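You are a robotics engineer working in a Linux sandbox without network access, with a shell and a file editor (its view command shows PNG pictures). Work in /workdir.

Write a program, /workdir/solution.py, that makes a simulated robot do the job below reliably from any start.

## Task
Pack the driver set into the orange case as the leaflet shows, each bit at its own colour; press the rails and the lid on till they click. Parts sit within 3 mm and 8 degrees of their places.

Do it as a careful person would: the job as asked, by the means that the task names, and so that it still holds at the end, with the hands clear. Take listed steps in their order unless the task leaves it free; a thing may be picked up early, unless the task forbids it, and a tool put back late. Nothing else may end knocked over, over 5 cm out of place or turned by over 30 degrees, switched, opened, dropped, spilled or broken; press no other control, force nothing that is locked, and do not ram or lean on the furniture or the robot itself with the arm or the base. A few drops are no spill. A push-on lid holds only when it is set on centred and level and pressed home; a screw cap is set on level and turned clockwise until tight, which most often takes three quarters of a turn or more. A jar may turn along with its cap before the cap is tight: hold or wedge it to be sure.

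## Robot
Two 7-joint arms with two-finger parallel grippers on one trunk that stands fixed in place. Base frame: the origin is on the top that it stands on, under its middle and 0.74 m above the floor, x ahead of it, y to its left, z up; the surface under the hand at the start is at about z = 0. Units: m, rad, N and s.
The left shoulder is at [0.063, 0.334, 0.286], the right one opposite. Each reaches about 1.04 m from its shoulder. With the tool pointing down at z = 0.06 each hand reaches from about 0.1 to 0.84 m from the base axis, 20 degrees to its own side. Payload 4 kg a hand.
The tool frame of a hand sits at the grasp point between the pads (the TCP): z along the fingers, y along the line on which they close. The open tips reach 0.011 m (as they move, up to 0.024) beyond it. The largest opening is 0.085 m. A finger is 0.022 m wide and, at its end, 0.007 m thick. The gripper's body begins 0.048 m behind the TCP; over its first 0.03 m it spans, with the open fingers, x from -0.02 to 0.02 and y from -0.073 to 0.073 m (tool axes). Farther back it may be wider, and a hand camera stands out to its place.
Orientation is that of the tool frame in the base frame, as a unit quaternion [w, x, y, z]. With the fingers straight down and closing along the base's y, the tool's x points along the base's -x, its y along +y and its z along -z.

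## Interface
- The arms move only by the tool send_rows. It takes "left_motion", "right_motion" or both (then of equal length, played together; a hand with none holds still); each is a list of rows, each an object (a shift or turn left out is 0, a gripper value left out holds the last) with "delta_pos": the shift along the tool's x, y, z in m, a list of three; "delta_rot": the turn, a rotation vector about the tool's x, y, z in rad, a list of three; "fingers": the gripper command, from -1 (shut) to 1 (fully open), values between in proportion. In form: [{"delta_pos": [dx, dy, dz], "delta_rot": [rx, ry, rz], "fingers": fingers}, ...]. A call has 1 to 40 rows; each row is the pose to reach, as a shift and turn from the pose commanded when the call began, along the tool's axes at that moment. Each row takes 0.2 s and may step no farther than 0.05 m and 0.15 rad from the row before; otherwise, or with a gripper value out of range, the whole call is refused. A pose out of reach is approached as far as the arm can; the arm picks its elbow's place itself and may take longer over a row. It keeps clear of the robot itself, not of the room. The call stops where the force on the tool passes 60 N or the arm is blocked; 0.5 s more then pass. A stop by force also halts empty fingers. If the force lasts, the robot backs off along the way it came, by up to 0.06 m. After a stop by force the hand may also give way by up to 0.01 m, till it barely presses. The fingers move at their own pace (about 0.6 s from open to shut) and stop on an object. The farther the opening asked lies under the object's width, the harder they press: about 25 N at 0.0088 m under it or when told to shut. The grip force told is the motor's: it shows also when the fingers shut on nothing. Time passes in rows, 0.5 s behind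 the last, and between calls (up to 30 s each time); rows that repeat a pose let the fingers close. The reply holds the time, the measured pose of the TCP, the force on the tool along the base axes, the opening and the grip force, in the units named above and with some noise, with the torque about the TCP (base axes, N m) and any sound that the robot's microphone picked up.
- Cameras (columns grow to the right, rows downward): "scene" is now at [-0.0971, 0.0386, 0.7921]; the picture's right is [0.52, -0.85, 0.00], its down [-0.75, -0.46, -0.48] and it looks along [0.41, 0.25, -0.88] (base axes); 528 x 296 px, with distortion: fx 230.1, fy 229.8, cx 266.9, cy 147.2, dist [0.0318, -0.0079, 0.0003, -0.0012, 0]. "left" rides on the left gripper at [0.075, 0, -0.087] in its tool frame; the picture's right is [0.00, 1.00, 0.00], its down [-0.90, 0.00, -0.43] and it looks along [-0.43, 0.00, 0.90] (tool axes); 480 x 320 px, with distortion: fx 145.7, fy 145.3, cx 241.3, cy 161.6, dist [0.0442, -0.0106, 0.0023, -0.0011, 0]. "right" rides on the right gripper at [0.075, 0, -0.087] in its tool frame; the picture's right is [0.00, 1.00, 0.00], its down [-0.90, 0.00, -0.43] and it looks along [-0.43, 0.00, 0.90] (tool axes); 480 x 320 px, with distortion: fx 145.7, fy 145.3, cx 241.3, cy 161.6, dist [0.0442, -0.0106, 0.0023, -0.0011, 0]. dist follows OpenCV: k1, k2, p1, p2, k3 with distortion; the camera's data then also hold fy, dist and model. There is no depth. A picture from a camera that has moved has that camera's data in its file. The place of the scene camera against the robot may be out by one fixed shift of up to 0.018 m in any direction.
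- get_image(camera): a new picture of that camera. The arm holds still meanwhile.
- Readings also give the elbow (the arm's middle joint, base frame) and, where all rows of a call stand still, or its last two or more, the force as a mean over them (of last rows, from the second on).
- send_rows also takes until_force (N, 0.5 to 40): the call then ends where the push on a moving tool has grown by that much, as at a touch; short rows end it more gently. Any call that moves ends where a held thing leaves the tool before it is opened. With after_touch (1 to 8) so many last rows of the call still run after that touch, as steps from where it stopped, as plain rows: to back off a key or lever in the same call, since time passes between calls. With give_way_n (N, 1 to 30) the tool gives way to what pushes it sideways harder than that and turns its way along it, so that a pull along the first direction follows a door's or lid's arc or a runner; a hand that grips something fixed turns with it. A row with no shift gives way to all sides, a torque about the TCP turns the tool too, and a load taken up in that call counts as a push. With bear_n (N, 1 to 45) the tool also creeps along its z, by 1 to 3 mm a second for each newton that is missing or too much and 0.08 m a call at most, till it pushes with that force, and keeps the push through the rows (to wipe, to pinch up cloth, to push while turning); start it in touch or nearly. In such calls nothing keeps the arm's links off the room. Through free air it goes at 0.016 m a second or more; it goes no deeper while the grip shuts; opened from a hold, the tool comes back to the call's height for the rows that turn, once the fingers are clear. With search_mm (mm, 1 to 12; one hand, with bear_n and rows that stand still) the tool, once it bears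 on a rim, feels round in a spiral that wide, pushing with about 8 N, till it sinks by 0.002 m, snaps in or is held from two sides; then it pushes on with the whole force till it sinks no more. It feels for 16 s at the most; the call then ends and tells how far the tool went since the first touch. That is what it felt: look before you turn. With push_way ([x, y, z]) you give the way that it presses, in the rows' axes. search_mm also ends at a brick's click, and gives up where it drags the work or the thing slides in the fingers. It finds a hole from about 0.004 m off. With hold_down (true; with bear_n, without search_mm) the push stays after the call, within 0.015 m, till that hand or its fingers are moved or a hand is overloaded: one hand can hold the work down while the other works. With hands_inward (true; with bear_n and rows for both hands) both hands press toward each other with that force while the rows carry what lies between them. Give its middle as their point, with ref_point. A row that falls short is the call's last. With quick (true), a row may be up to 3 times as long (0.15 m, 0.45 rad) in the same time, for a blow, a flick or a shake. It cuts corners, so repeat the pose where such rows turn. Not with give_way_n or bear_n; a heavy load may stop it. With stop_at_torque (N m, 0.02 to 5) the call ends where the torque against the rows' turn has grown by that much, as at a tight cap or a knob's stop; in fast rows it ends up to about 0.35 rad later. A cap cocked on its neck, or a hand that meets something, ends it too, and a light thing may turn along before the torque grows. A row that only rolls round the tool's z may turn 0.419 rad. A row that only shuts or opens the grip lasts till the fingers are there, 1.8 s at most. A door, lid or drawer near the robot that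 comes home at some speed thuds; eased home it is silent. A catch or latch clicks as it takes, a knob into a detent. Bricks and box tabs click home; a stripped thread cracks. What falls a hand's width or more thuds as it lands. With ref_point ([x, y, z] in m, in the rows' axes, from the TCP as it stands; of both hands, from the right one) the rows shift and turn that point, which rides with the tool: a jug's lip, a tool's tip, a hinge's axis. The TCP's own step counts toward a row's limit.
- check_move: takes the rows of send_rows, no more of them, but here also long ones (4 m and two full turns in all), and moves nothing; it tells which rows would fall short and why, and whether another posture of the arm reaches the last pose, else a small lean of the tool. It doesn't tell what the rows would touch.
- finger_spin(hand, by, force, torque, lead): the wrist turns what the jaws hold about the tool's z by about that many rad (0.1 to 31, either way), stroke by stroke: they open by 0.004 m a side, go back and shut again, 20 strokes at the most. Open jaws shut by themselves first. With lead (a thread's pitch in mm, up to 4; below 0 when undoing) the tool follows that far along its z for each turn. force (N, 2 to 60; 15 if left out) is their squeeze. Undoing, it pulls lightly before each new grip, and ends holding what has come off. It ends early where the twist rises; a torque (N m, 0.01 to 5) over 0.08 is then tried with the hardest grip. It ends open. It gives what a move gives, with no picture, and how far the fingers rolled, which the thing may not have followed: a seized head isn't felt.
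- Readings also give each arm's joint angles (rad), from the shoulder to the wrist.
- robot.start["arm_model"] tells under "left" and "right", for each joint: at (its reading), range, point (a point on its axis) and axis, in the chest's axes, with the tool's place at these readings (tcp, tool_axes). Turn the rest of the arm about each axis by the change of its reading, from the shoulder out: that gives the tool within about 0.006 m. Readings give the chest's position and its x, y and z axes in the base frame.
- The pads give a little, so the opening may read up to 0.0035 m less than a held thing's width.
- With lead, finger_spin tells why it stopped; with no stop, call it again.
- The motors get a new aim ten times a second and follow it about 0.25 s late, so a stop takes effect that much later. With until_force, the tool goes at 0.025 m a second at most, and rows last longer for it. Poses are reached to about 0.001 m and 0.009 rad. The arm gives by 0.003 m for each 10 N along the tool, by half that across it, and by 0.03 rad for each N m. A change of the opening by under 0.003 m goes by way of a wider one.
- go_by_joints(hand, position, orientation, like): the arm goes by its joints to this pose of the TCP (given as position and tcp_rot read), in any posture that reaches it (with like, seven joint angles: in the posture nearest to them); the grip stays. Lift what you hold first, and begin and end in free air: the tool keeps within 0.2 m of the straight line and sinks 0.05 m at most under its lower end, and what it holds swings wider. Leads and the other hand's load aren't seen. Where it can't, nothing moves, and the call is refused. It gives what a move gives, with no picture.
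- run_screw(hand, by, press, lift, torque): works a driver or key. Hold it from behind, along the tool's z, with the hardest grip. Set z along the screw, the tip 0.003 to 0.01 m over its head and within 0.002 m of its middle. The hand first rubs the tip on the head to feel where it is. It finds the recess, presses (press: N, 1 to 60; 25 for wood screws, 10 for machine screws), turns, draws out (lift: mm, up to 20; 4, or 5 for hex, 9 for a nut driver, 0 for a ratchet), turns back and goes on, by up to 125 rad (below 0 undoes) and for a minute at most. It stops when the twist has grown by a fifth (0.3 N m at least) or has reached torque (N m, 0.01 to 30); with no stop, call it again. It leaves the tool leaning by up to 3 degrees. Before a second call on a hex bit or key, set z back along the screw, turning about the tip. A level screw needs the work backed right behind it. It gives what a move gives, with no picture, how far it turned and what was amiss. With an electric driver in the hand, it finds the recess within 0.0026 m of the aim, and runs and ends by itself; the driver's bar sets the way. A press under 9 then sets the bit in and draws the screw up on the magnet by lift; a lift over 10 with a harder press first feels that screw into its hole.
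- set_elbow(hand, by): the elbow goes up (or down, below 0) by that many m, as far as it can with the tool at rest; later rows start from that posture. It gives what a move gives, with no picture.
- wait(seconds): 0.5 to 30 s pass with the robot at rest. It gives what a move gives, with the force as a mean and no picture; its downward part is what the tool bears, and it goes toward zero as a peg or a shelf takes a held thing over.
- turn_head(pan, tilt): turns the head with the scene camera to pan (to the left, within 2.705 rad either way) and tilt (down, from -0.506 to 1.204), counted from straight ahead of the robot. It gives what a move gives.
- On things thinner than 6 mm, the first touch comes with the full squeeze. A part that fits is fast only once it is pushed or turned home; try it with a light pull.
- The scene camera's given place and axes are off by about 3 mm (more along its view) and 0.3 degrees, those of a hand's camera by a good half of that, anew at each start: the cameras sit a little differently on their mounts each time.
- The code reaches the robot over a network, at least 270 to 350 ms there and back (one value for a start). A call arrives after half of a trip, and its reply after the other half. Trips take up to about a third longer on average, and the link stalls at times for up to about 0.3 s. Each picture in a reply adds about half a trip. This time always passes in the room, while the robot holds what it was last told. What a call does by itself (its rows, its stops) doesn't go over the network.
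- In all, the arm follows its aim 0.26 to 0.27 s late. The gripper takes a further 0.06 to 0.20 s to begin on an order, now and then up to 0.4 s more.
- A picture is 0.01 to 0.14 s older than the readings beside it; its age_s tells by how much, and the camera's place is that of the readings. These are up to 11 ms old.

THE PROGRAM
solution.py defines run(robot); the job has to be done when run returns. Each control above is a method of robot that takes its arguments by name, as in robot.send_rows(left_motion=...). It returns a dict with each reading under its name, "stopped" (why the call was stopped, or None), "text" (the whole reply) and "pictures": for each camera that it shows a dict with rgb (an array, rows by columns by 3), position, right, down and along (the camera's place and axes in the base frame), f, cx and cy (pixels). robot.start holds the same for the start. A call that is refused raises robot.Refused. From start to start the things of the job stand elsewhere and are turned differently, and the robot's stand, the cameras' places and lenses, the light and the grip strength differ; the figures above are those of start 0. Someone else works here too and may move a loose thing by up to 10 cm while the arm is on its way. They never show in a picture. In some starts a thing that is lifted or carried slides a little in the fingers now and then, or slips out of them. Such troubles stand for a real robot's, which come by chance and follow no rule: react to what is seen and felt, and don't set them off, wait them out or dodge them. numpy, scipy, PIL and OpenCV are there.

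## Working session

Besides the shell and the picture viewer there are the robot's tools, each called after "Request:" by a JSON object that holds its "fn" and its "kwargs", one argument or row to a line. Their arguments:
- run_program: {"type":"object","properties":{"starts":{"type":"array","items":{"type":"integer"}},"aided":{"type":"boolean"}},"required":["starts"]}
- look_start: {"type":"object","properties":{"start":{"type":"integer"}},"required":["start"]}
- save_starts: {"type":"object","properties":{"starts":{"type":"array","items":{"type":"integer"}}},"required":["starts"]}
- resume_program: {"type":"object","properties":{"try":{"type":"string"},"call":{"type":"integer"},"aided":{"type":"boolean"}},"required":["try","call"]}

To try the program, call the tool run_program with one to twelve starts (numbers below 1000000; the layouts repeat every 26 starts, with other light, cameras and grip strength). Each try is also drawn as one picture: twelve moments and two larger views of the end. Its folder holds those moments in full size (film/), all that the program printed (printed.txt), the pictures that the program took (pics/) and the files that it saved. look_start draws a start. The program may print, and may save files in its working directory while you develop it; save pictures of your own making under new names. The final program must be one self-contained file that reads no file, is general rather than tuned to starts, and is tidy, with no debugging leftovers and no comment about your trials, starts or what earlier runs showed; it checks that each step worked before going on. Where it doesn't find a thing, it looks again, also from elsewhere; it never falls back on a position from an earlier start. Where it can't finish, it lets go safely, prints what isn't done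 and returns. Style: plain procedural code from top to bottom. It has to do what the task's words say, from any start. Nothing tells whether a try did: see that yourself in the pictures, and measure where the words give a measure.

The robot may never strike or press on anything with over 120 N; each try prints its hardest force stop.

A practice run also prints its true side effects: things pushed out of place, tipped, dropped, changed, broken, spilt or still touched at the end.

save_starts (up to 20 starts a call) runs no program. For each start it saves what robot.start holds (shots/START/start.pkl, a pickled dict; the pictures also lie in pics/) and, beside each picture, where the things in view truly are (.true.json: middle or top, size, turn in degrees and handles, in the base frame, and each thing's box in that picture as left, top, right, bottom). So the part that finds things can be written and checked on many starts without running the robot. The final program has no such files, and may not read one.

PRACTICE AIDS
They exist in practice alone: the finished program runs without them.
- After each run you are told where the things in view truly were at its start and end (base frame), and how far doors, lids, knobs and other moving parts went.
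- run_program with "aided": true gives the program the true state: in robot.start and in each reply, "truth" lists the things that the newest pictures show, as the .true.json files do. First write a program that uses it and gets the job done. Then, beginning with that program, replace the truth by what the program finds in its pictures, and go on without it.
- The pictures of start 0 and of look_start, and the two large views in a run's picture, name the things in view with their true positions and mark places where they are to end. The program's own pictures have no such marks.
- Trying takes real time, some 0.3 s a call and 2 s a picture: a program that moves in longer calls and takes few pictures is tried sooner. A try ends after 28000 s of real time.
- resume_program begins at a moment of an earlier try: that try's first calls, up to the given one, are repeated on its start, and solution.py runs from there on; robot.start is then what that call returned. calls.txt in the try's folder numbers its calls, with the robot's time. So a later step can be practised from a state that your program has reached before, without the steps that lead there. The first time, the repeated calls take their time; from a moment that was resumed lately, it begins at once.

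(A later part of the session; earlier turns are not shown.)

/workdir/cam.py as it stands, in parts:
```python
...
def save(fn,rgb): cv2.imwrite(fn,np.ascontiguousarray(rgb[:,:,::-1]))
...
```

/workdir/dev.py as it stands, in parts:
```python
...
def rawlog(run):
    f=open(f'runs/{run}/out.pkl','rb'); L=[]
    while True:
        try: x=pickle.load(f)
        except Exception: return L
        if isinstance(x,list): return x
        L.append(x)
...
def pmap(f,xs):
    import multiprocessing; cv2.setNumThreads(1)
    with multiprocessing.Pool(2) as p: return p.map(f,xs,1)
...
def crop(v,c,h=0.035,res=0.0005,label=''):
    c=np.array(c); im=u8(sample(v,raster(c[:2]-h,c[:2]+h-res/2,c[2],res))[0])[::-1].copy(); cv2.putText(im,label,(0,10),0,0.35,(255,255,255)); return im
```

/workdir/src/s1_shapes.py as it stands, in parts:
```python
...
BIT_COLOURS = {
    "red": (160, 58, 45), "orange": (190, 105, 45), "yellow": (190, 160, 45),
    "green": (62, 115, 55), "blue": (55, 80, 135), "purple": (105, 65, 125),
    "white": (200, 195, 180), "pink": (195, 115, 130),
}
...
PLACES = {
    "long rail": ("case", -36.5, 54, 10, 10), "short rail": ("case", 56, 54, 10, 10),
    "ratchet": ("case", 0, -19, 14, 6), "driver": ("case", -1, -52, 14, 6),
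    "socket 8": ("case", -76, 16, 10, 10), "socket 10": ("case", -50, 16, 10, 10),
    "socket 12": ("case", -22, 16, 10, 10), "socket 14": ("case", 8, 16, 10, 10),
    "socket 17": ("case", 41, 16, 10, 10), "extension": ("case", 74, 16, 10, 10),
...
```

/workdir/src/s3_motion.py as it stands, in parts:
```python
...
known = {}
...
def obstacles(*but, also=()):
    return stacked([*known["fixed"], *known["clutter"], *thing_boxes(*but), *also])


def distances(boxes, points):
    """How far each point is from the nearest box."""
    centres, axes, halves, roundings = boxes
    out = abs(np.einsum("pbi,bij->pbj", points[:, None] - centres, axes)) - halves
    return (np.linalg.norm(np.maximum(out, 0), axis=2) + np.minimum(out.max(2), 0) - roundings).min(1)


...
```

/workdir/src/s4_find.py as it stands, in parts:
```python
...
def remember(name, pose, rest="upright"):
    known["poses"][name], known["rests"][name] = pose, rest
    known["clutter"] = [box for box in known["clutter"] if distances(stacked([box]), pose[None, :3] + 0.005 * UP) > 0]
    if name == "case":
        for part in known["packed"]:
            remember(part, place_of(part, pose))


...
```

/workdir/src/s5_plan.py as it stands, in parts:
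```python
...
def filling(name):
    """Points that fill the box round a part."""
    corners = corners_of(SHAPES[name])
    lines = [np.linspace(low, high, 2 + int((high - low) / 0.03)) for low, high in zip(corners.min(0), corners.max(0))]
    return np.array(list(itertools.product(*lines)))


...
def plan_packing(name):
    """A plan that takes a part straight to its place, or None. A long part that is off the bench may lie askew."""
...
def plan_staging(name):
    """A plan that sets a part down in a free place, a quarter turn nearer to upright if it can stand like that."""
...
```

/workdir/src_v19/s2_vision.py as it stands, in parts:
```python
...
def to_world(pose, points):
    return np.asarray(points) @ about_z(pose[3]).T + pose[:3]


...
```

Request:
{"fn": "run_program", "kwargs": {
  "starts": [130,132,133,138,139,144,146,149],
  "aided": true
}}

```text
start 130: the program did not end by itself; ended at 569 s after 192 calls; force stops 0; side effects: none; picture: runs/022_start130/film.png
truly, at the start (base frame, m): orange driver case middle [0.382, 0.263, 0.01], turned 84.0 degrees; red collar bit middle [0.449, -0.074, 0.033], turned -84.0 degrees; orange collar bit middle [0.44, 0.003, 0.033], turned -84.0 degrees; yellow collar bit middle [0.455, -0.126, 0.033], turned -84.0 degrees; green collar bit middle [0.435, 0.055, 0.033], turned -84.0 degrees; blue collar bit middle [0.443, -0.023, 0.033], turned -84.0 degrees; purple collar bit middle [0.452, -0.1, 0.033], turned -84.0 degrees; white collar bit middle [0.438, 0.029, 0.033], turned -84.0 degrees; pink collar bit middle [0.446, -0.049, 0.033], turned -84.0 degrees; eight millimetre socket middle [0.256, 0.101, 0.014], turned 38.0 degrees; ten millimetre socket middle [0.263, 0.153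, 0.014], turned -159.0 degrees; twelve millimetre socket middle [0.649, -0.03, 0.014], turned -174.0 degrees; fourteen millimetre socket middle [0.249, -0.194, 0.014], turned -104.0 degrees; seventeen millimetre socket middle [0.293, -0.102, 0.014], turned -145.0 degrees; extension bar middle [0.357, -0.028, 0.027], turned -70.0 degrees; ratchet middle [0.133, 0.009, 0.012], turned -56.0 degrees
truly, at the end (base frame, m): orange driver case middle [0.382, 0.263, 0.01], turned 84.0 degrees; yellow collar bit middle [0.455, -0.126, 0.033], turned -84.0 degrees; eight millimetre socket middle [0.256, 0.101, 0.014], turned 38.0 degrees; ten millimetre socket middle [0.263, 0.153, 0.014], turned -159.0 degrees; twelve millimetre socket middle [0.649, -0.03, 0.014], turned -174.0 degrees; fourteen millimetre socket middle [0.249, -0.194, 0.014], turned -104.0 degrees; seventeen millimetre socket middle [0.293, -0.102, 0.014], turned -145.0 degrees; extension bar middle [0.357, -0.028, 0.027], turned -70.0 degrees; ratchet middle [0.133, 0.009, 0.012], turned -56.0 degrees; teal bit driver middle [0.314, 0.036, 0.011], turned 156.0 degrees; long bit rail middle [0.36, -0.226, 0.052], turned -2.0 degrees; short bit rail middle [0.549, -0.106, 0.011], turned -162.0 degrees; clear case lid middle [0.41, 0.495, 0.046], turned -90.0 degrees; torch head middle [0.34, -0.334, 0.028], turned -90.0 degrees; reflector middle [0.38, -0.414, 0.014], turned -90.0 degrees; long beech block middle [0.445, -0.036, 0.009], turned -84.0 degrees
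ED go_by_joints it found no way there; nothing moved [ 0.36  -0.202  0.139]
# 165 carry>travel r 495.0 [0.3198, -0.198, 0.1794] [-0.6, -0.2, 0.0] 0.0222 
# 166 carry>travel r 499.0 [0.36, -0.202, 0.0996] [0.2, 0.8, -0.1] 0.0222 
# 167 set_down>lower>glide r 504.4 [0.36, -0.2022, 0.0585] [-0.8, -0.9, 0.5] 0.0222 stopped in row 23 (right hand): touch
# 168 set_down>let_go>glide r 505.6 [0.36, -0.2022, 0.0584] [-0.1, -0.7, -0.1] 0.026 
# 169 set_down>let_go>glide r 507.4 [0.3596, -0.2022, 0.1008] [0.0, -0.2, -0.4] 0.026 
# 170 locate>examine>look_at>travel r 508.7 [0.3594, -0.202, 0.1409] [-0.1, -0.9, 0.2] 0.026 
# 171 locate>examine>look_at>travel r 512.5 [0.2986, -0.1694, 0.145] [0.7, 0.8, 0.7] 0.026 
# 172 locate>examine>look_at>travel r 513.9 [0.2981, -0.1698, 0.1053] [0.6, -0.5, -0.5] 0.026 
# 173 locate>examine>look_at pic 53
M examine | long rail | tipped 1 pic 53 margin 0.19 [ 0.3599 -0.2263  0.      3.1336] err -0.1 -0.3 0.0 tilt 90
# 174 locate>examine>look_at>travel r 517.7 [0.2984, -0.1697, 0.1461] [0.4, 0.0, -0.6] 0.026 
# 175 locate>examine>look_at>travel r 521.6 [0.3199, -0.1979, 0.1796] [0.5, 0.1, -0.2] 0.026 
# 176 locate>examine>look_at>travel r 525.9 [0.4139, -0.28, 0.1449] [1.0, 0.3, -0.3] 0.026 
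# 177 locate>examine>look_at>travel r 527.3 [0.4139, -0.2806, 0.1042] [0.1, -0.2, 0.3] 0.026 
# 178 locate>examine>look_at pic 54
# 179 locate>examine>look_at>travel r 544.3 [0.4206, -0.1409, 0.1048] [0.0, -0.5, 0.2] 0.026 
# 180 locate>examine>look_at pic 55
# 181 locate>examine>look_at>travel r 549.3 [0.4449, -0.2875, 0.1051] [-0.3, 0.5, -0.1] 0.026 
# 182 locate>examine>look_at pic 56
# 183 locate>examine>look_at>travel r 551.9 [0.2747, -0.2884, 0.1453] [0.6, 0.0, -0.1] 0.026 
# 184 locate>examine>look_at>travel r 553.5 [0.2748, -0.2886, 0.1045] [-0.7, -0.1, 0.1] 0.026 
# 185 locate>examine>look_at pic 57
M examine | long rail | tipped 5 pic 53 margin 0.16 [ 0.3599 -0.2258  0.      3.1339] err -0.1 0.2 0.0 tilt 90
PLAN long rail None
PLAN long rail ('right', 'pitch', [0.96, -0.61], 'cost', [1.92, 1.22], 'lift', [0.04, 0.04], array([ 0.3599, -0.2258,  0.    ,  3.1339]), array([0.24  , 0.44  , 0.    , 4.7124]), 'tipped', 'upright')
# 186 pick>travel r 560.5 [0.2751, -0.2884, 0.1445] [-0.1, 0.6, 0.1] 0.026 
# 187 pick>travel r 565.9 [0.3817, -0.2261, 0.1411] [-0.2, 0.0, 0.7] 0.026 
# 188 pick>travel r 567.1 [0.3815, -0.2259, 0.101] [0.1, 0.3, 0.1] 0.026 
# 189 pick>glide r 568.4 [0.3816, -0.2259, 0.1012] [-0.7, 0.0, -0.2] 0.032 
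# 190 pick pic 58

start 132: the program ran to its end; ended at 2309 s after 941 calls; force stops 0; side effects: none; picture: runs/022_start132/film.png
truly, at the start (base frame, m): orange driver case middle [0.386, 0.196, 0.01], turned -73.0 degrees; red collar bit middle [0.455, -0.162, 0.033], turned -94.0 degrees; orange collar bit middle [0.461, -0.084, 0.033], turned -94.0 degrees; yellow collar bit middle [0.452, -0.214, 0.033], turned -94.0 degrees; green collar bit middle [0.464, -0.032, 0.033], turned -94.0 degrees; blue collar bit middle [0.459, -0.11, 0.033], turned -94.0 degrees; purple collar bit middle [0.454, -0.188, 0.033], turned -94.0 degrees; white collar bit middle [0.462, -0.058, 0.033], turned -94.0 degrees; pink collar bit middle [0.457, -0.136, 0.033], turned -94.0 degrees; ten millimetre socket middle [0.29, -0.168, 0.014], turned -161.0 degrees; twelve millimetre socket middle [0.29, 0.021, 0.014], turned 173.0 degrees; fourteen millimetre socket middle [0.332, 0.011, 0.014], turned 163.0 degrees; seventeen millimetre socket middle [0.389, -0.023, 0.014], turned -71.0 degrees; extension bar middle [0.142, -0.03, 0.027], turned -113.0 degrees; ratchet middle [0.204, 0.094, 0.012], turned -174.0 degrees; teal bit driver middle [0.35, -0.091, 0.011], turned 23.0 degrees
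truly, at the end (base frame, m): orange driver case middle [0.386, 0.196, 0.01], turned -73.0 degrees; red collar bit middle [0.416, 0.284, 0.045], turned -73.0 degrees; orange collar bit middle [0.421, 0.266, 0.045], turned -80.0 degrees; yellow collar bit middle [0.427, 0.246, 0.045], turned -75.0 degrees; green collar bit middle [0.433, 0.227, 0.045], turned -72.0 degrees; blue collar bit middle [0.438, 0.208, 0.045], turned -121.0 degrees; purple collar bit middle [0.448, 0.177, 0.045], turned -28.0 degrees; white collar bit middle [0.454, 0.158, 0.045], turned -59.0 degrees; pink collar bit middle [0.459, 0.139, 0.045], turned -106.0 degrees; twelve millimetre socket middle [0.395, 0.222, 0.024], turned -95.0 degrees; fourteen millimetre socket middle [0.404, 0.192, 0.024], turned 116.0 degrees; seventeen millimetre socket middle [0.413, 0.161, 0.024], turned -74.0 degrees; extension bar middle [0.422, 0.13, 0.037], turned 143.0 degrees; ratchet middle [0.368, 0.191, 0.026], turned -73.0 degrees; teal bit driver middle [0.336, 0.183, 0.025], turned -73.0 degrees; long bit rail middle [0.427, 0.246, 0.021], turned -73.0 degrees

start 133: the program ran to its end; ended at 1734 s after 705 calls; force stops 0; side effects: none; picture: runs/022_start133/film.png
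truly, at the start (base frame, m): orange driver case middle [0.405, 0.172, 0.01], turned -97.0 degrees; red collar bit middle [0.414, -0.181, 0.033], turned -83.0 degrees; orange collar bit middle [0.404, -0.103, 0.033], turned -83.0 degrees; yellow collar bit middle [0.42, -0.232, 0.033], turned -83.0 degrees; green collar bit middle [0.398, -0.051, 0.033], turned -83.0 degrees; blue collar bit middle [0.408, -0.129, 0.033], turned -83.0 degrees; purple collar bit middle [0.417, -0.206, 0.033], turned -83.0 degrees; white collar bit middle [0.401, -0.077, 0.033], turned -83.0 degrees; pink collar bit middle [0.411, -0.155, 0.033], turned -83.0 degrees; eight millimetre socket middle [0.271, 0.163, 0.014], turned -100.0 degrees; ten millimetre socket middle [0.089, -0.143, 0.014], turned 131.0 degrees; twelve millimetre socket middle [0.262, 0.108, 0.014], turned -150.0 degrees; fourteen millimetre socket middle [0.499, -0.235, 0.014], turned -55.0 degrees; seventeen millimetre socket middle [0.251, 0.334, 0.014], turned -96.0 degrees; extension bar middle [0.331, -0.144, 0.027], turned -55.0 degrees; ratchet middle [0.1, 0.023, 0.012], turned -61.0 degrees
truly, at the end (base frame, m): orange driver case middle [0.405, 0.172, 0.01], turned -97.0 degrees; red collar bit middle [0.467, 0.241, 0.045], turned -96.0 degrees; orange collar bit middle [0.465, 0.221, 0.045], turned -96.0 degrees; yellow collar bit middle [0.463, 0.201, 0.045], turned -96.0 degrees; green collar bit middle [0.46, 0.182, 0.045], turned -91.0 degrees; blue collar bit middle [0.458, 0.161, 0.045], turned -96.0 degrees; purple collar bit middle [0.455, 0.13, 0.045], turned -51.0 degrees; white collar bit middle [0.452, 0.11, 0.045], turned -51.0 degrees; pink collar bit middle [0.45, 0.09, 0.045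], turned -51.0 degrees; twelve millimetre socket middle [0.423, 0.192, 0.024], turned -104.0 degrees; fourteen millimetre socket middle [0.42, 0.162, 0.024], turned -143.0 degrees; seventeen millimetre socket middle [0.416, 0.13, 0.024], turned -96.0 degrees; extension bar middle [0.412, 0.097, 0.037], turned -58.0 degrees; ratchet middle [0.386, 0.174, 0.026], turned -96.0 degrees; teal bit driver middle [0.353, 0.18, 0.025], turned -97.0 degrees; long bit rail middle [0.463, 0.201, 0.021], turned -96.0 degrees

start 138: the program ran to its end; ended at 1505 s after 633 calls; force stops 0; side effects: none; picture: runs/022_start138/film.png
truly, at the start (base frame, m): orange driver case middle [0.384, 0.167, 0.01], turned -91.0 degrees; red collar bit middle [0.399, -0.197, 0.033], turned -99.0 degrees; orange collar bit middle [0.411, -0.12, 0.033], turned -99.0 degrees; yellow collar bit middle [0.391, -0.248, 0.033], turned -99.0 degrees; green collar bit middle [0.42, -0.068, 0.033], turned -99.0 degrees; blue collar bit middle [0.407, -0.145, 0.033], turned -99.0 degrees; purple collar bit middle [0.395, -0.222, 0.033], turned -99.0 degrees; white collar bit middle [0.415, -0.094, 0.033], turned -99.0 degrees; pink collar bit middle [0.403, -0.171, 0.033], turned -99.0 degrees; eight millimetre socket middle [0.163, -0.156, 0.014], turned -27.0 degrees; ten millimetre socket middle [0.321, -0.01, 0.014], turned -86.0 degrees; twelve millimetre socket middle [0.476, -0.057, 0.014], turned 146.0 degrees; fourteen millimetre socket middle [0.141, 0.038, 0.014], turned -174.0 degrees; seventeen millimetre socket middle [0.39, 0.014, 0.014], turned -54.0 degrees; extension bar middle [0.161, -0.122, 0.027], turned -103.0 degrees; ratchet middle [0.181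, 0.278, 0.012], turned 44.0 degrees
truly, at the end (base frame, m): orange driver case middle [0.384, 0.167, 0.01], turned -90.0 degrees; red collar bit middle [0.438, 0.242, 0.045], turned -90.0 degrees; orange collar bit middle [0.439, 0.222, 0.045], turned -90.0 degrees; yellow collar bit middle [0.438, 0.202, 0.045], turned -84.0 degrees; green collar bit middle [0.439, 0.183, 0.045], turned -90.0 degrees; blue collar bit middle [0.439, 0.162, 0.045], turned 108.0 degrees; purple collar bit middle [0.438, 0.131, 0.045], turned -59.0 degrees; white collar bit middle [0.438, 0.11, 0.045], turned -59.0 degrees; pink collar bit middle [0.438, 0.09, 0.045], turned -59.0 degrees; twelve millimetre socket middle [0.401, 0.189, 0.024], turned -154.0 degrees; fourteen millimetre socket middle [0.4, 0.159, 0.024], turned -150.0 degrees; seventeen millimetre socket middle [0.4, 0.126, 0.024], turned -54.0 degrees; extension bar middle [0.4, 0.093, 0.037], turned -30.0 degrees; ratchet middle [0.365, 0.167, 0.026], turned -90.0 degrees; teal bit driver middle [0.332, 0.17, 0.025], turned -91.0 degrees; long bit rail middle [0.439, 0.202, 0.021], turned -91.0 degrees

start 139: the program ran to its end; ended at 2324 s after 907 calls; force stops 0; side effects: none; picture: runs/022_start139/film.png
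truly, at the start (base frame, m): orange driver case middle [0.388, 0.369, 0.01], turned -91.0 degrees; red collar bit middle [0.365, 0.019, 0.033], turned -93.0 degrees; orange collar bit middle [0.37, 0.097, 0.033], turned -93.0 degrees; yellow collar bit middle [0.362, -0.033, 0.033], turned -93.0 degrees; green collar bit middle [0.373, 0.149, 0.033], turned -93.0 degrees; blue collar bit middle [0.368, 0.071, 0.033], turned -93.0 degrees; purple collar bit middle [0.364, -0.007, 0.033], turned -93.0 degrees; white collar bit middle [0.372, 0.123, 0.033], turned -93.0 degrees; pink collar bit middle [0.367, 0.045, 0.033], turned -93.0 degrees; eight millimetre socket middle [0.352, 0.201, 0.014], turned -17.0 degrees; ten millimetre socket middle [0.493, -0.12, 0.014], turned 137.0 degrees; twelve millimetre socket middle [0.257, 0.065, 0.014], turned -127.0 degrees; fourteen millimetre socket middle [0.452, -0.019, 0.014], turned 24.0 degrees; seventeen millimetre socket middle [0.15, 0.321, 0.014], turned -138.0 degrees; extension bar middle [0.293, 0.017, 0.027], turned -80.0 degrees; ratchet middle [0.071, 0.242, 0.012], turned -4.0 degrees
truly, at the end (base frame, m): orange driver case middle [0.388, 0.369, 0.01], turned -91.0 degrees; red collar bit middle [0.443, 0.444, 0.045], turned -90.0 degrees; orange collar bit middle [0.443, 0.424, 0.045], turned -91.0 degrees; yellow collar bit middle [0.442, 0.403, 0.045], turned -90.0 degrees; green collar bit middle [0.442, 0.384, 0.045], turned -90.0 degrees; blue collar bit middle [0.442, 0.364, 0.045], turned -40.0 degrees; purple collar bit middle [0.441, 0.332, 0.045], turned -60.0 degrees; white collar bit middle [0.441, 0.312, 0.045], turned -44.0 degrees; pink collar bit middle [0.44, 0.292, 0.045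], turned -60.0 degrees; twelve millimetre socket middle [0.404, 0.391, 0.024], turned -80.0 degrees; fourteen millimetre socket middle [0.403, 0.361, 0.024], turned 66.0 degrees; seventeen millimetre socket middle [0.404, 0.327, 0.024], turned 88.0 degrees; extension bar middle [0.402, 0.295, 0.037], turned -36.0 degrees; ratchet middle [0.369, 0.369, 0.026], turned -91.0 degrees; teal bit driver middle [0.336, 0.372, 0.025], turned -91.0 degrees; long bit rail middle [0.443, 0.404, 0.021], turned -91.0 degrees

start 144: the program ran to its end; ended at 1830 s after 805 calls; force stops 0; side effects: none; picture: runs/022_start144/film.png
truly, at the start (base frame, m): orange driver case middle [0.361, 0.236, 0.01], turned -89.0 degrees; red collar bit middle [0.448, -0.048, 0.033], turned -87.0 degrees; orange collar bit middle [0.443, 0.03, 0.033], turned -87.0 degrees; yellow collar bit middle [0.451, -0.1, 0.033], turned -87.0 degrees; green collar bit middle [0.44, 0.082, 0.033], turned -87.0 degrees; blue collar bit middle [0.445, 0.004, 0.033], turned -87.0 degrees; purple collar bit middle [0.45, -0.074, 0.033], turned -87.0 degrees; white collar bit middle [0.442, 0.056, 0.033], turned -87.0 degrees; pink collar bit middle [0.446, -0.022, 0.033], turned -87.0 degrees; eight millimetre socket middle [0.358, -0.011, 0.014], turned 23.0 degrees; ten millimetre socket middle [0.603, -0.115, 0.014], turned -26.0 degrees; twelve millimetre socket middle [0.492, 0.379, 0.014], turned -144.0 degrees; fourteen millimetre socket middle [0.301, 0.089, 0.014], turned -54.0 degrees; seventeen millimetre socket middle [0.657, -0.008, 0.014], turned 26.0 degrees; extension bar middle [0.261, -0.026, 0.027], turned -51.0 degrees; ratchet middle [0.322, -0.158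, 0.012], turned -124.0 degrees
truly, at the end (base frame, m): orange driver case middle [0.362, 0.236, 0.01], turned -89.0 degrees; red collar bit middle [0.414, 0.314, 0.045], turned -88.0 degrees; orange collar bit middle [0.414, 0.294, 0.045], turned -88.0 degrees; yellow collar bit middle [0.414, 0.273, 0.045], turned -88.0 degrees; green collar bit middle [0.414, 0.253, 0.045], turned -88.0 degrees; blue collar bit middle [0.415, 0.233, 0.045], turned -88.0 degrees; purple collar bit middle [0.416, 0.201, 0.045], turned -43.0 degrees; white collar bit middle [0.416, 0.181, 0.045], turned -58.0 degrees; pink collar bit middle [0.417, 0.161, 0.045], turned -58.0 degrees; eight millimetre socket middle [0.376, 0.312, 0.024], turned 40.0 degrees; ten millimetre socket middle [0.377, 0.287, 0.024], turned 14.0 degrees; twelve millimetre socket middle [0.377, 0.258, 0.024], turned 160.0 degrees; fourteen millimetre socket middle [0.377, 0.228, 0.024], turned -8.0 degrees; seventeen millimetre socket middle [0.378, 0.195, 0.024], turned 58.0 degrees; ratchet middle [0.342, 0.235, 0.026], turned -89.0 degrees; teal bit driver middle [0.309, 0.236, 0.025], turned -89.0 degrees

start 146: the program ran to its end; ended at 1420 s after 601 calls; force stops 0; side effects: none; picture: runs/022_start146/film.png
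truly, at the start (base frame, m): orange driver case middle [0.359, 0.262, 0.01], turned -100.0 degrees; red collar bit middle [0.455, -0.032, 0.033], turned -98.0 degrees; orange collar bit middle [0.466, 0.045, 0.033], turned -98.0 degrees; yellow collar bit middle [0.447, -0.084, 0.033], turned -98.0 degrees; green collar bit middle [0.474, 0.096, 0.033], turned -98.0 degrees; blue collar bit middle [0.462, 0.019, 0.033], turned -98.0 degrees; purple collar bit middle [0.451, -0.058, 0.033], turned -98.0 degrees; white collar bit middle [0.47, 0.07, 0.033], turned -98.0 degrees; pink collar bit middle [0.459, -0.007, 0.033], turned -98.0 degrees; eight millimetre socket middle [0.302, 0.069, 0.014], turned -14.0 degrees; ten millimetre socket middle [0.41, -0.156, 0.014], turned 24.0 degrees; twelve millimetre socket middle [0.186, -0.005, 0.014], turned -18.0 degrees; fourteen millimetre socket middle [0.213, 0.145, 0.014], turned 177.0 degrees; seventeen millimetre socket middle [0.213, 0.203, 0.014], turned -24.0 degrees; extension bar middle [0.355, 0.001, 0.027], turned -96.0 degrees; ratchet middle [0.162, 0.393, 0.012], turned -175.0 degrees
truly, at the end (base frame, m): orange driver case middle [0.359, 0.262, 0.01], turned -100.0 degrees; fourteen millimetre socket middle [0.373, 0.251, 0.024], turned -144.0 degrees; seventeen millimetre socket middle [0.367, 0.218, 0.024], turned -61.0 degrees; ratchet middle [0.071, 0.382, 0.012], turned -174.0 degrees; teal bit driver middle [0.308, 0.273, 0.025], turned -100.0 degrees; long bit rail middle [0.418, 0.288, 0.021], turned -100.0 degrees; short bit rail middle [0.402, 0.197, 0.021], turned -100.0 degrees; clear case lid middle [0.427, 0.494, 0.046], turned -90.0 degrees; long torch body middle [0.37,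 -0.534, 0.066], turned -90.0 degrees

start 149: the program ran to its end; ended at 1149 s after 501 calls; force stops 0; side effects: none; picture: runs/022_start149/film.png
truly, at the start (base frame, m): orange driver case middle [0.365, 0.15, 0.01], turned -90.0 degrees; red collar bit middle [0.459, -0.169, 0.033], turned -82.0 degrees; orange collar bit middle [0.448, -0.092, 0.033], turned -82.0 degrees; yellow collar bit middle [0.467, -0.221, 0.033], turned -82.0 degrees; green collar bit middle [0.441, -0.04, 0.033], turned -82.0 degrees; blue collar bit middle [0.452, -0.118, 0.033], turned -82.0 degrees; purple collar bit middle [0.463, -0.195, 0.033], turned -82.0 degrees; white collar bit middle [0.445, -0.066, 0.033], turned -82.0 degrees; pink collar bit middle [0.456, -0.143, 0.033], turned -82.0 degrees; eight millimetre socket middle [0.405, 0.023, 0.014], turned -52.0 degrees; ten millimetre socket middle [0.568, -0.211, 0.014], turned -130.0 degrees; twelve millimetre socket middle [0.486, 0.217, 0.014], turned 52.0 degrees; fourteen millimetre socket middle [0.26, 0.048, 0.014], turned -17.0 degrees; seventeen millimetre socket middle [0.17, 0.185, 0.014], turned 171.0 degrees; extension bar middle [0.392, -0.188, 0.027], turned -113.0 degrees; ratchet middle [0.295, -0.073, 0.012], turned -88.0 degrees
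truly, at the end (base frame, m): orange driver case middle [0.365, 0.15, 0.01], turned -90.0 degrees; red collar bit middle [0.419, 0.227, 0.045], turned -91.0 degrees; orange collar bit middle [0.419, 0.207, 0.045], turned -91.0 degrees; yellow collar bit middle [0.419, 0.187, 0.045], turned -91.0 degrees; green collar bit middle [0.419, 0.166, 0.045], turned -91.0 degrees; blue collar bit middle [0.419, 0.147, 0.045], turned -91.0 degrees; purple collar bit middle [0.419, 0.114, 0.045], turned -46.0 degrees; white collar bit middle [0.419, 0.094, 0.045], turned -76.0 degrees; pink collar bit middle [0.419, 0.074, 0.045], turned -46.0 degrees; ten millimetre socket middle [0.381, 0.2, 0.024], turned -47.0 degrees; twelve millimetre socket middle [0.381, 0.173, 0.024], turned 90.0 degrees; fourteen millimetre socket middle [0.381, 0.142, 0.024], turned -95.0 degrees; seventeen millimetre socket middle [0.381, 0.11, 0.024], turned 150.0 degrees; extension bar middle [0.381, 0.076, 0.037], turned -113.0 degrees; ratchet middle [0.346, 0.15, 0.026], turned -89.0 degrees; teal bit driver middle [0.313, 0.152, 0.025], turned -90.0 degrees
```

```bash
cd /workdir; ./sm.sh 022; tail -c 600 runs/022_start130/printed.txt; tail -3 runs/022_start130/calls.txt
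```

```text
start130 off {}
start132 off {} | long rail pecks6 | ratchet plans13 SLIP | socket 8 pecks4 | socket 14 plans2 SLIP | extension pecks3 plans2 | blue plans2 thud,SLIP | short rail !!True -0.7 0.2 79.0 yaw 0 tilt 0 clicks 2 t 2074.8 call 832 plans3 | pink plans2 thud,SLIP | The set is packed and the lid is on. | real 1773 cpu 166 MB 374
start133 off {} | long rail !!True 0.6 0.0 39.0 yaw 0 tilt 1 clicks 1 t 458.3 call 157 plans2 | ratchet plans2 | socket 10 pecks3 | socket 14 plans3 SLIP | socket 17 plans2 SLIP | extension pecks5 plans5 SLIP | yellow pecks4 | green plans2 SLIP | blue pecks4 | The set is packed and the lid is on. | real 1373 cpu 111 MB 374
start138 off {} | long rail plans2 | short rail pecks3 | ratchet plans2 SLIP | socket 8 pecks3 | socket 17 plans2 SLIP | extension pecks3 plans2 | yellow pecks3 plans2 SLIP | blue plans3 SLIP | white pecks3 | The set is packed and the lid is on. | real 1276 cpu 101 MB 374
start139 off {} | long rail plans3 | short rail plans3 SLIP | ratchet plans2 | driver plans2 SLIP | socket 8 pecks4 | socket 10 plans3 SLIP | socket 12 plans4 SLIP | socket 17 plans3 SLIP | extension plans2 | yellow pecks4 | blue pecks4 plans3 thud,SLIP,refused,refused | lid plans2 SLIP | The set is packed and the lid is on. | real 1743 cpu 153 MB 374
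start144 off {} | socket 17 pop | extension plans6 | red pecks4 | lid plans2 SLIP | The set is packed and the lid is on. | real 1470 cpu 102 MB 374
start146 off {} | short rail plans2 | ratchet !!False -68.2 -285.5 -14.0 yaw -74 tilt 0 clicks 2 t 492.8 call 182 | ratchet !!False -68.2 -285.5 -14.0 yaw -74 tilt 0 clicks 2 t 494.7 call 184 | driver !!True -1.0 -0.1 0.0 yaw 0 tilt 180 clicks 2 t 618.8 call 230 plans2 SLIP | socket 10 pecks3 | socket 14 pecks3 plans2 SLIP | extension plans3 SLIP | red pecks3 | yellow pecks3 | blue plans2 thud,SLIP | pink pecks4 | ratchet !!False -68.2 -285.5 -14.0 yaw -74 tilt 0 clicks 2 t 1407.5 call 598 | ratchet !!False -68.2 -285.5 -14.0 yaw -74 tilt 0 clicks 2 t 1409.8 call 600 | Not done: ratchet, lid. | real 1203 cpu 96 MB 374
start149 off {} | socket 8 pecks5 | extension plans2 | yellow pecks5 | lid plans3 SLIP | The set is packed and the lid is on. | real 1027 cpu 81 MB 374
 [ 0.3599 -0.2258  0.      3.1339] err -0.1 0.2 0.0 tilt 90
PLAN long rail None
PLAN long rail ('right', 'pitch', [0.96, -0.61], 'cost', [1.92, 1.22], 'lift', [0.04, 0.04], array([ 0.3599, -0.2258,  0.    ,  3.1339]), array([0.24  , 0.44  , 0.    , 4.7124]), 'tipped', 'upright')
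# 186 pick>travel r 560.5 [0.2751, -0.2884, 0.1445] [-0.1, 0.6, 0.1] 0.026 
# 187 pick>travel r 565.9 [0.3817, -0.2261, 0.1411] [-0.2, 0.0, 0.7] 0.026 
# 188 pick>travel r 567.1 [0.3815, -0.2259, 0.101] [0.1, 0.3, 0.1] 0.026 
# 189 pick>glide r 568.4 [0.3816, -0.2259, 0.1012] [-0.7, 0.0, -0.2] 0.032 
# 190 pick pic 58
188 567.1 s go_by_joints
189 568.4 s send_rows
190 568.6 s get_image
```

```bash
cd /workdir && grep -n "ratchet" runs/022_start146/printed.txt | grep -v FINAL | cut -c1-170 | head -20; cat vw.py; grep -n "^PLAN\|^DROP\|^The\|^PACK\|^M shows\|pop" runs/022_start132/printed.txt | grep -v None | sed -E "s/array//g; s/ +/ /g; s/'//g" | cut -c1-190 | awk '/ratchet|short rail|shows|pop|blue|purple/' | head -50
```

```text
203:M locate>inspect | ratchet | upright pic 49 score 0.70 shift 1.5 err 0.9 -0.6 0.0 0.4 tilt 0
204:PLAN ratchet None
205:PLAN ratchet ('right', 'pitch', [0.14, 0.15], 'cost', [1.32, 0.3], 'lift', [0.04, 0.04], array([0.1629, 0.3924, 0.    , 3.2351]), array([ 0.28  , -0.12  ,  0.    ,  3
209:M pick>still_there | ratchet | upright pic 50 score 0.02 shift 2.0 err 89.9 9.9 0.0 -0.8 tilt 0
212:M locate>inspect | ratchet | upright pic 51 score -0.03 shift 0.0 err 91.9 10.4 0.0 -0.6 tilt 0
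226:M locate>search_upright>find_upright | ratchet | upright pic 56 score 0.75 shift 1.6 err 0.5 -0.4 0.0 0.0 tilt 0
227:PLAN ratchet None
228:PLAN ratchet None
229:PACK ratchet | False -68.2 -285.5 -14.0 yaw -74 tilt 0 clicks 2 t 492.8 call 182
232:M locate>inspect | ratchet | upright pic 57 score 0.75 shift 0.2 err 0.6 -0.2 0.0 0.2 tilt 0
233:PLAN ratchet None
234:PLAN ratchet None
235:PACK ratchet | False -68.2 -285.5 -14.0 yaw -74 tilt 0 clicks 2 t 494.7 call 184
766:M locate>inspect | ratchet | upright pic 148 score 0.75 shift 0.9 err -0.3 -0.3 0.0 0.1 tilt 0
767:PLAN ratchet None
768:PLAN ratchet None
769:PACK ratchet | False -68.2 -285.5 -14.0 yaw -74 tilt 0 clicks 2 t 1407.5 call 598
772:M locate>inspect | ratchet | upright pic 149 score 0.74 shift 0.1 err -0.2 -0.3 0.0 0.1 tilt 0
773:PLAN ratchet None
774:PLAN ratchet None
from dev import *
# vw.py run:pic ... -> tmp/a.png
ims=[]; C={}
for a in sys.argv[1:]:
    r,ks=a.split(':')
    if r not in C: C[r]=rawlog(r)
    for k in ks.split(','):
        im=np.array(C[r][int(k)]['rgb'])[:210].copy(); cv2.putText(im,k,(2,12),0,0.4,(255,255,255)); ims.append(im)
save('tmp/a.png',mont(ims,2))
165:PLAN short rail (right, pitch, [0.0, -0.0], cost, [0.91, 0.0], lift, [0.04, 0.04], ([ 0.6641, -0.2026, 0. , 3.2851]), ([ 0.52 , -0.3 , 0. , 2.0944]), leaning right, upright)
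176:DROP short rail share 0.00 at [ 0.6628 -0.1927 0.0763]
177:The short rail has slipped out of the fingers.
198:PLAN short rail (left, pitch, [0.78, -0.79], cost, [1.56, 1.58], lift, [0.04, 0.04], ([ 0.6703, -0.2509, 0. , 0.125 ]), ([ 0.24, -0.26, 0. , 0. ]), inverted, tipped)
236:PLAN short rail (left, pitch, [-0.0, -0.0], cost, [0.0, 0.0], lift, [0.04, 0.04], ([ 0.2398, -0.2606, 0. , 0.0245]), ([ 0.34 , -0.26 , 0. , 1.0472]), tipped, tipped)
270:PLAN short rail (left, pitch, [-0.0, -0.0], cost, [0.0, 0.0], lift, [0.04, 0.04], ([ 0.3413, -0.2602, 0. , 1.0536]), ([ 0.24, -0.26, 0. , 0. ]), tipped, tipped)
298:PLAN short rail (left, pitch, [-0.0, -0.0], cost, [0.0, 0.0], lift, [0.04, 0.04], ([ 0.2403, -0.2599, 0. , 0.0058]), ([ 0.34 , -0.26 , 0. , 1.0472]), tipped, tipped)
332:PLAN short rail (left, pitch, [-0.0, -0.0], cost, [0.0, 0.0], lift, [0.04, 0.04], ([ 0.3406, -0.2603, 0. , 1.0623]), ([ 0.24, -0.26, 0. , 0. ]), tipped, tipped)
360:PLAN short rail (left, pitch, [-0.0, -0.0], cost, [0.0, 0.0], lift, [0.04, 0.04], ([ 0.2391, -0.2591, 0. , 0.0261]), ([ 0.34 , -0.26 , 0. , 1.0472]), tipped, tipped)
394:PLAN short rail (left, pitch, [-0.0, -0.0], cost, [0.0, 0.0], lift, [0.04, 0.04], ([ 0.3405, -0.2595, 0. , 1.0518]), ([ 0.24, -0.26, 0. , 0. ]), tipped, tipped)
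422:PLAN short rail (left, pitch, [-0.0, -0.0], cost, [0.0, 0.0], lift, [0.04, 0.04], ([ 0.2396, -0.2596, 0. , 0.0033]), ([ 0.34 , -0.26 , 0. , 1.0472]), tipped, tipped)
456:PLAN short rail (left, pitch, [-0.0, -0.0], cost, [0.0, 0.0], lift, [0.04, 0.04], ([ 0.34 , -0.2613, 0. , 1.0631]), ([ 0.24, -0.26, 0. , 0. ]), tipped, tipped)
486:PLAN short rail (left, pitch, [-0.0, -0.0], cost, [0.01, 0.0], lift, [0.04, 0.04], ([ 0.2364, -0.2591, 0. , 0.0255]), ([ 0.34 , -0.26 , 0. , 1.0472]), tipped, tipped)
520:PLAN short rail (left, pitch, [-0.0, -0.0], cost, [0.0, 0.0], lift, [0.04, 0.04], ([ 0.3405, -0.2597, 0. , 1.064 ]), ([ 0.24, -0.26, 0. , 0. ]), tipped, tipped)
535:PLAN ratchet (left, pitch, [-0.0, -0.0], cost, [0.0, 0.0], lift, [0.04, 0.04], ([0.2043, 0.0936, 0. , 3.2386]), ([0.3676, 0.1904, 0.014 , 5.0039]), upright, upright)
554:PACK ratchet | True -0.5 0.3 0.0 yaw 0 tilt 0 clicks 1 t 1270.0 call 469
864:PLAN blue (right, pitch, [-0.0, -0.0], cost, [0.24, 0.0], lift, [0.08, 0.08], ([ 0.4587, -0.1091, 0.008 , 4.6416]), ([0.4387, 0.2082, 0.02 , 5.0052]), upright, upright)
876:DROP blue share 0.76 at [0.4435 0.1303 0.1254]
877:The blue has slipped out of the fingers.
906:PLAN blue (right, pitch, [-0.0, -0.0], cost, [0.0, 0.0], lift, [0.04, 0.08], ([0.4495, 0.0469, 0. , 5.4978]), ([0.4387, 0.2082, 0.02 , 5.0052]), upright, upright)
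926:PACK blue | True 0.2 -0.8 0.0 yaw 0 tilt 0 clicks 1 t 1863.9 call 755
946:PLAN short rail (left, pitch, [-0.0, -0.0], cost, [0.0, 0.0], lift, [0.04, 0.04], ([ 0.239 , -0.2603, 0. , 0.0168]), ([ 0.34 , -0.02 , 0. , 1.0472]), tipped, tipped)
972:PLAN short rail (left, pitch, [0.78, -0.79], cost, [1.56, 1.58], lift, [0.04, 0.04], ([ 0.3395, -0.0195, 0. , 1.0522]), ([ 0.34 , -0.12 , 0. , 1.0472]), tipped, upright)
999:PLAN short rail (left, pitch, [-0.0, -0.0], cost, [0.0, 0.0], lift, [0.04, 0.08], ([ 0.3398, -0.1196, 0. , 1.0584]), ([0.4537, 0.1579, 0.01 , 5.0054]), upright, upright)
1019:PACK short rail | True -0.7 0.2 79.0 yaw 0 tilt 0 clicks 2 t 2074.8 call 832
1023:PLAN purple (left, pitch, [-0.0, -0.0], cost, [0.0, 0.0], lift, [0.04, 0.08], ([ 0.4538, -0.1863, 0.008 , 3.8562]), ([0.4479, 0.1775, 0.02 , 5.0085]), upright, upright)
1043:PACK purple | True 0.3 -0.3 0.0 yaw 0 tilt 0 clicks 2 t 2109.9 call 850
1066:M shows white 0.02 pic 203
1070:M shows white 0.04 pic 204
```

```bash
cd /workdir && python vw.py 022_start146:56,57 && ls runs/022_start146/film | tail -4 && python - <<'E'
from PIL import Image
import glob
f=sorted(glob.glob('/workdir/runs/022_start146/film/*'))
a=Image.open('/workdir/tmp/a.png'); b=Image.open('/workdir/runs/022_start146/film.png'); print(b.size)
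W,H=b.size; c=b.crop((0,int(H*0.58),W,H)); c=c.resize((1200,int(1200*c.size[1]/W)))
o=Image.new('RGB',(1200,a.size[1]+c.size[1])); o.paste(a,(0,0)); o.paste(c,(0,a.size[1])); o.save('/workdir/tmp/a.png')
E
```

```text
08_932s.png
09_1090s.png
10_1276s.png
11_1420s.png
(1280, 1000)
```

View /workdir/tmp/a.png

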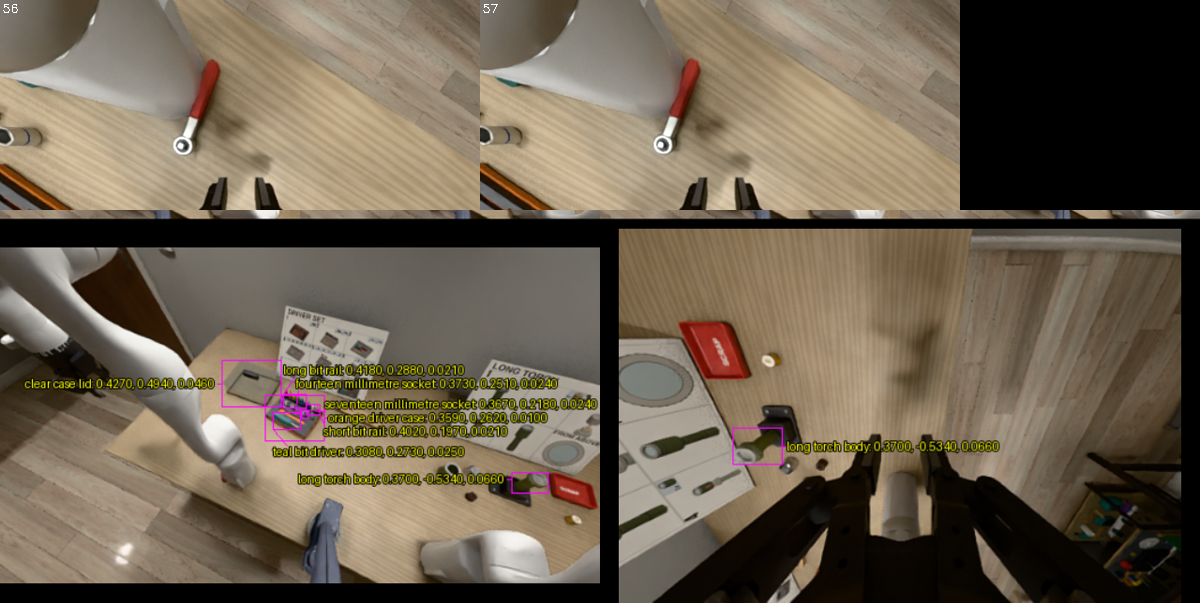

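```bash
cd /workdir && ls runs/*/out.pkl | awk -F'[/_]' '{printf "%s_%s ",$2,substr($3,6)}'; echo; cat > t53.py <<'E'
from dev import *
import copy,collections,os
START=pickle.load(open(sorted(glob.glob('shots/*/start.pkl'))[0],'rb'))
class Fake: start=START
def states():
    if os.path.exists('tmp/st26.pkl'): return pickle.load(open('tmp/st26.pkl','rb'))
    S={}
    for f in sorted(glob.glob('runs/0[12]*/out.pkl'),reverse=True):
        run=f.split('/')[1]; lay=int(run.split('start')[1])%26
        if lay in S or run<'015': continue
        L=[p for p in rawlog(run) if p.get('stack','').startswith('pick')]
        if L: S[lay]=L[0]['state']
    pickle.dump(S,open('tmp/st26.pkl','wb')); return S
def load(s): known.clear(); known.update(copy.deepcopy(s)); known['robot']=Fake(); known['failures']=[]
def job(lay):
    g=np.random.default_rng(lay); out=[]
    for k,name in enumerate(PLACES):
        if name in BIT_COLOURS: continue
        for rep in range(3):
            load(S[lay])
            if name not in known['poses']: continue
            known['packed']=list(PLACES)[:k]; remember('case',known['poses']['case'])
            fixed=known['fixed']; known['fixed']=[(b[0],b[1],b[2],b[3]-0.01) for b in fixed]; boxes=obstacles(name); known['fixed']=fixed
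            for _ in range(50):
                a=g.uniform(0,7); p=known['poses'][name]+np.r_[g.uniform(0.05,0.1)*np.array([np.cos(a),np.sin(a)]),0,0]
                pts=to_world(p,filling(name))
                if distances(boxes,pts).min()>0.002 and pts[:,0].min()>-0.02: break
            else: continue
            known['poses'][name]=p
            out.append((lay,name,p,bool(plan_packing(name) or plan_staging(name))))
    return out
S=states()
if __name__=='__main__':
    print(sorted(S)); R=sum(pmap(job,sorted(S)),[]); pickle.dump(R,open('tmp/mv.pkl','wb'))
    print(len(R),sum(not r[3] for r in R))
    for r in R:
        if not r[3]: print(r[:3])
E
export OMP_NUM_THREADS=1; time python t53.py
```

```text
006_2 007_0 007_4 007_9 008_1 008_5 009_1 009_12 009_13 009_15 009_17 009_18 009_2 009_6 010_0 010_1 011_10 011_9 012_26 012_27 012_28 012_29 012_30 012_33 012_34 012_38 012_40 012_42 012_45 012_50 013_1 013_17 014_1 015_0 015_10 015_14 015_15 015_16 015_17 015_19 015_2 015_28 015_3 015_8 015_9 016_11 016_12 016_13 016_18 016_4 016_5 016_6 016_7 017_11 017_12 017_5 017_6 018_53 018_54 018_59 018_60 018_61 018_62 018_76 019_78 019_80 019_81 019_86 019_87 019_88 019_92 019_94 020_12 020_5 020_81 020_88 021_105 021_108 021_110 021_111 021_117 021_119 022_130 022_132 022_133 022_138 022_139 022_144 022_146 022_149 
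[0, 1, 2, 3, 4, 5, 6, 7, 8, 9, 10, 11, 12, 13, 14, 15, 16, 17, 18, 19, 24]
693 8
(0, 'socket 12', array([0.73, 0.02, 0.  , 0.08]))
(1, 'long rail', array([0.28, 0.48, 0.  , 1.37]))
(4, 'ratchet', array([0.12, 0.05, 0.  , 0.12]))
(8, 'ratchet', array([0.16, 0.36, 0.  , 0.77]))
(14, 'long rail', array([0.12, 0.3 , 0.  , 3.65]))
(16, 'short rail', array([ 0.69, -0.02,  0.  ,  2.87]))
(16, 'short rail', array([ 0.69, -0.01,  0.  ,  2.87]))
(24, 'ratchet', array([0.15, 0.38, 0.  , 1.17]))
real	2m1.351s
user	3m38.368s
sys	0m2.289s
```

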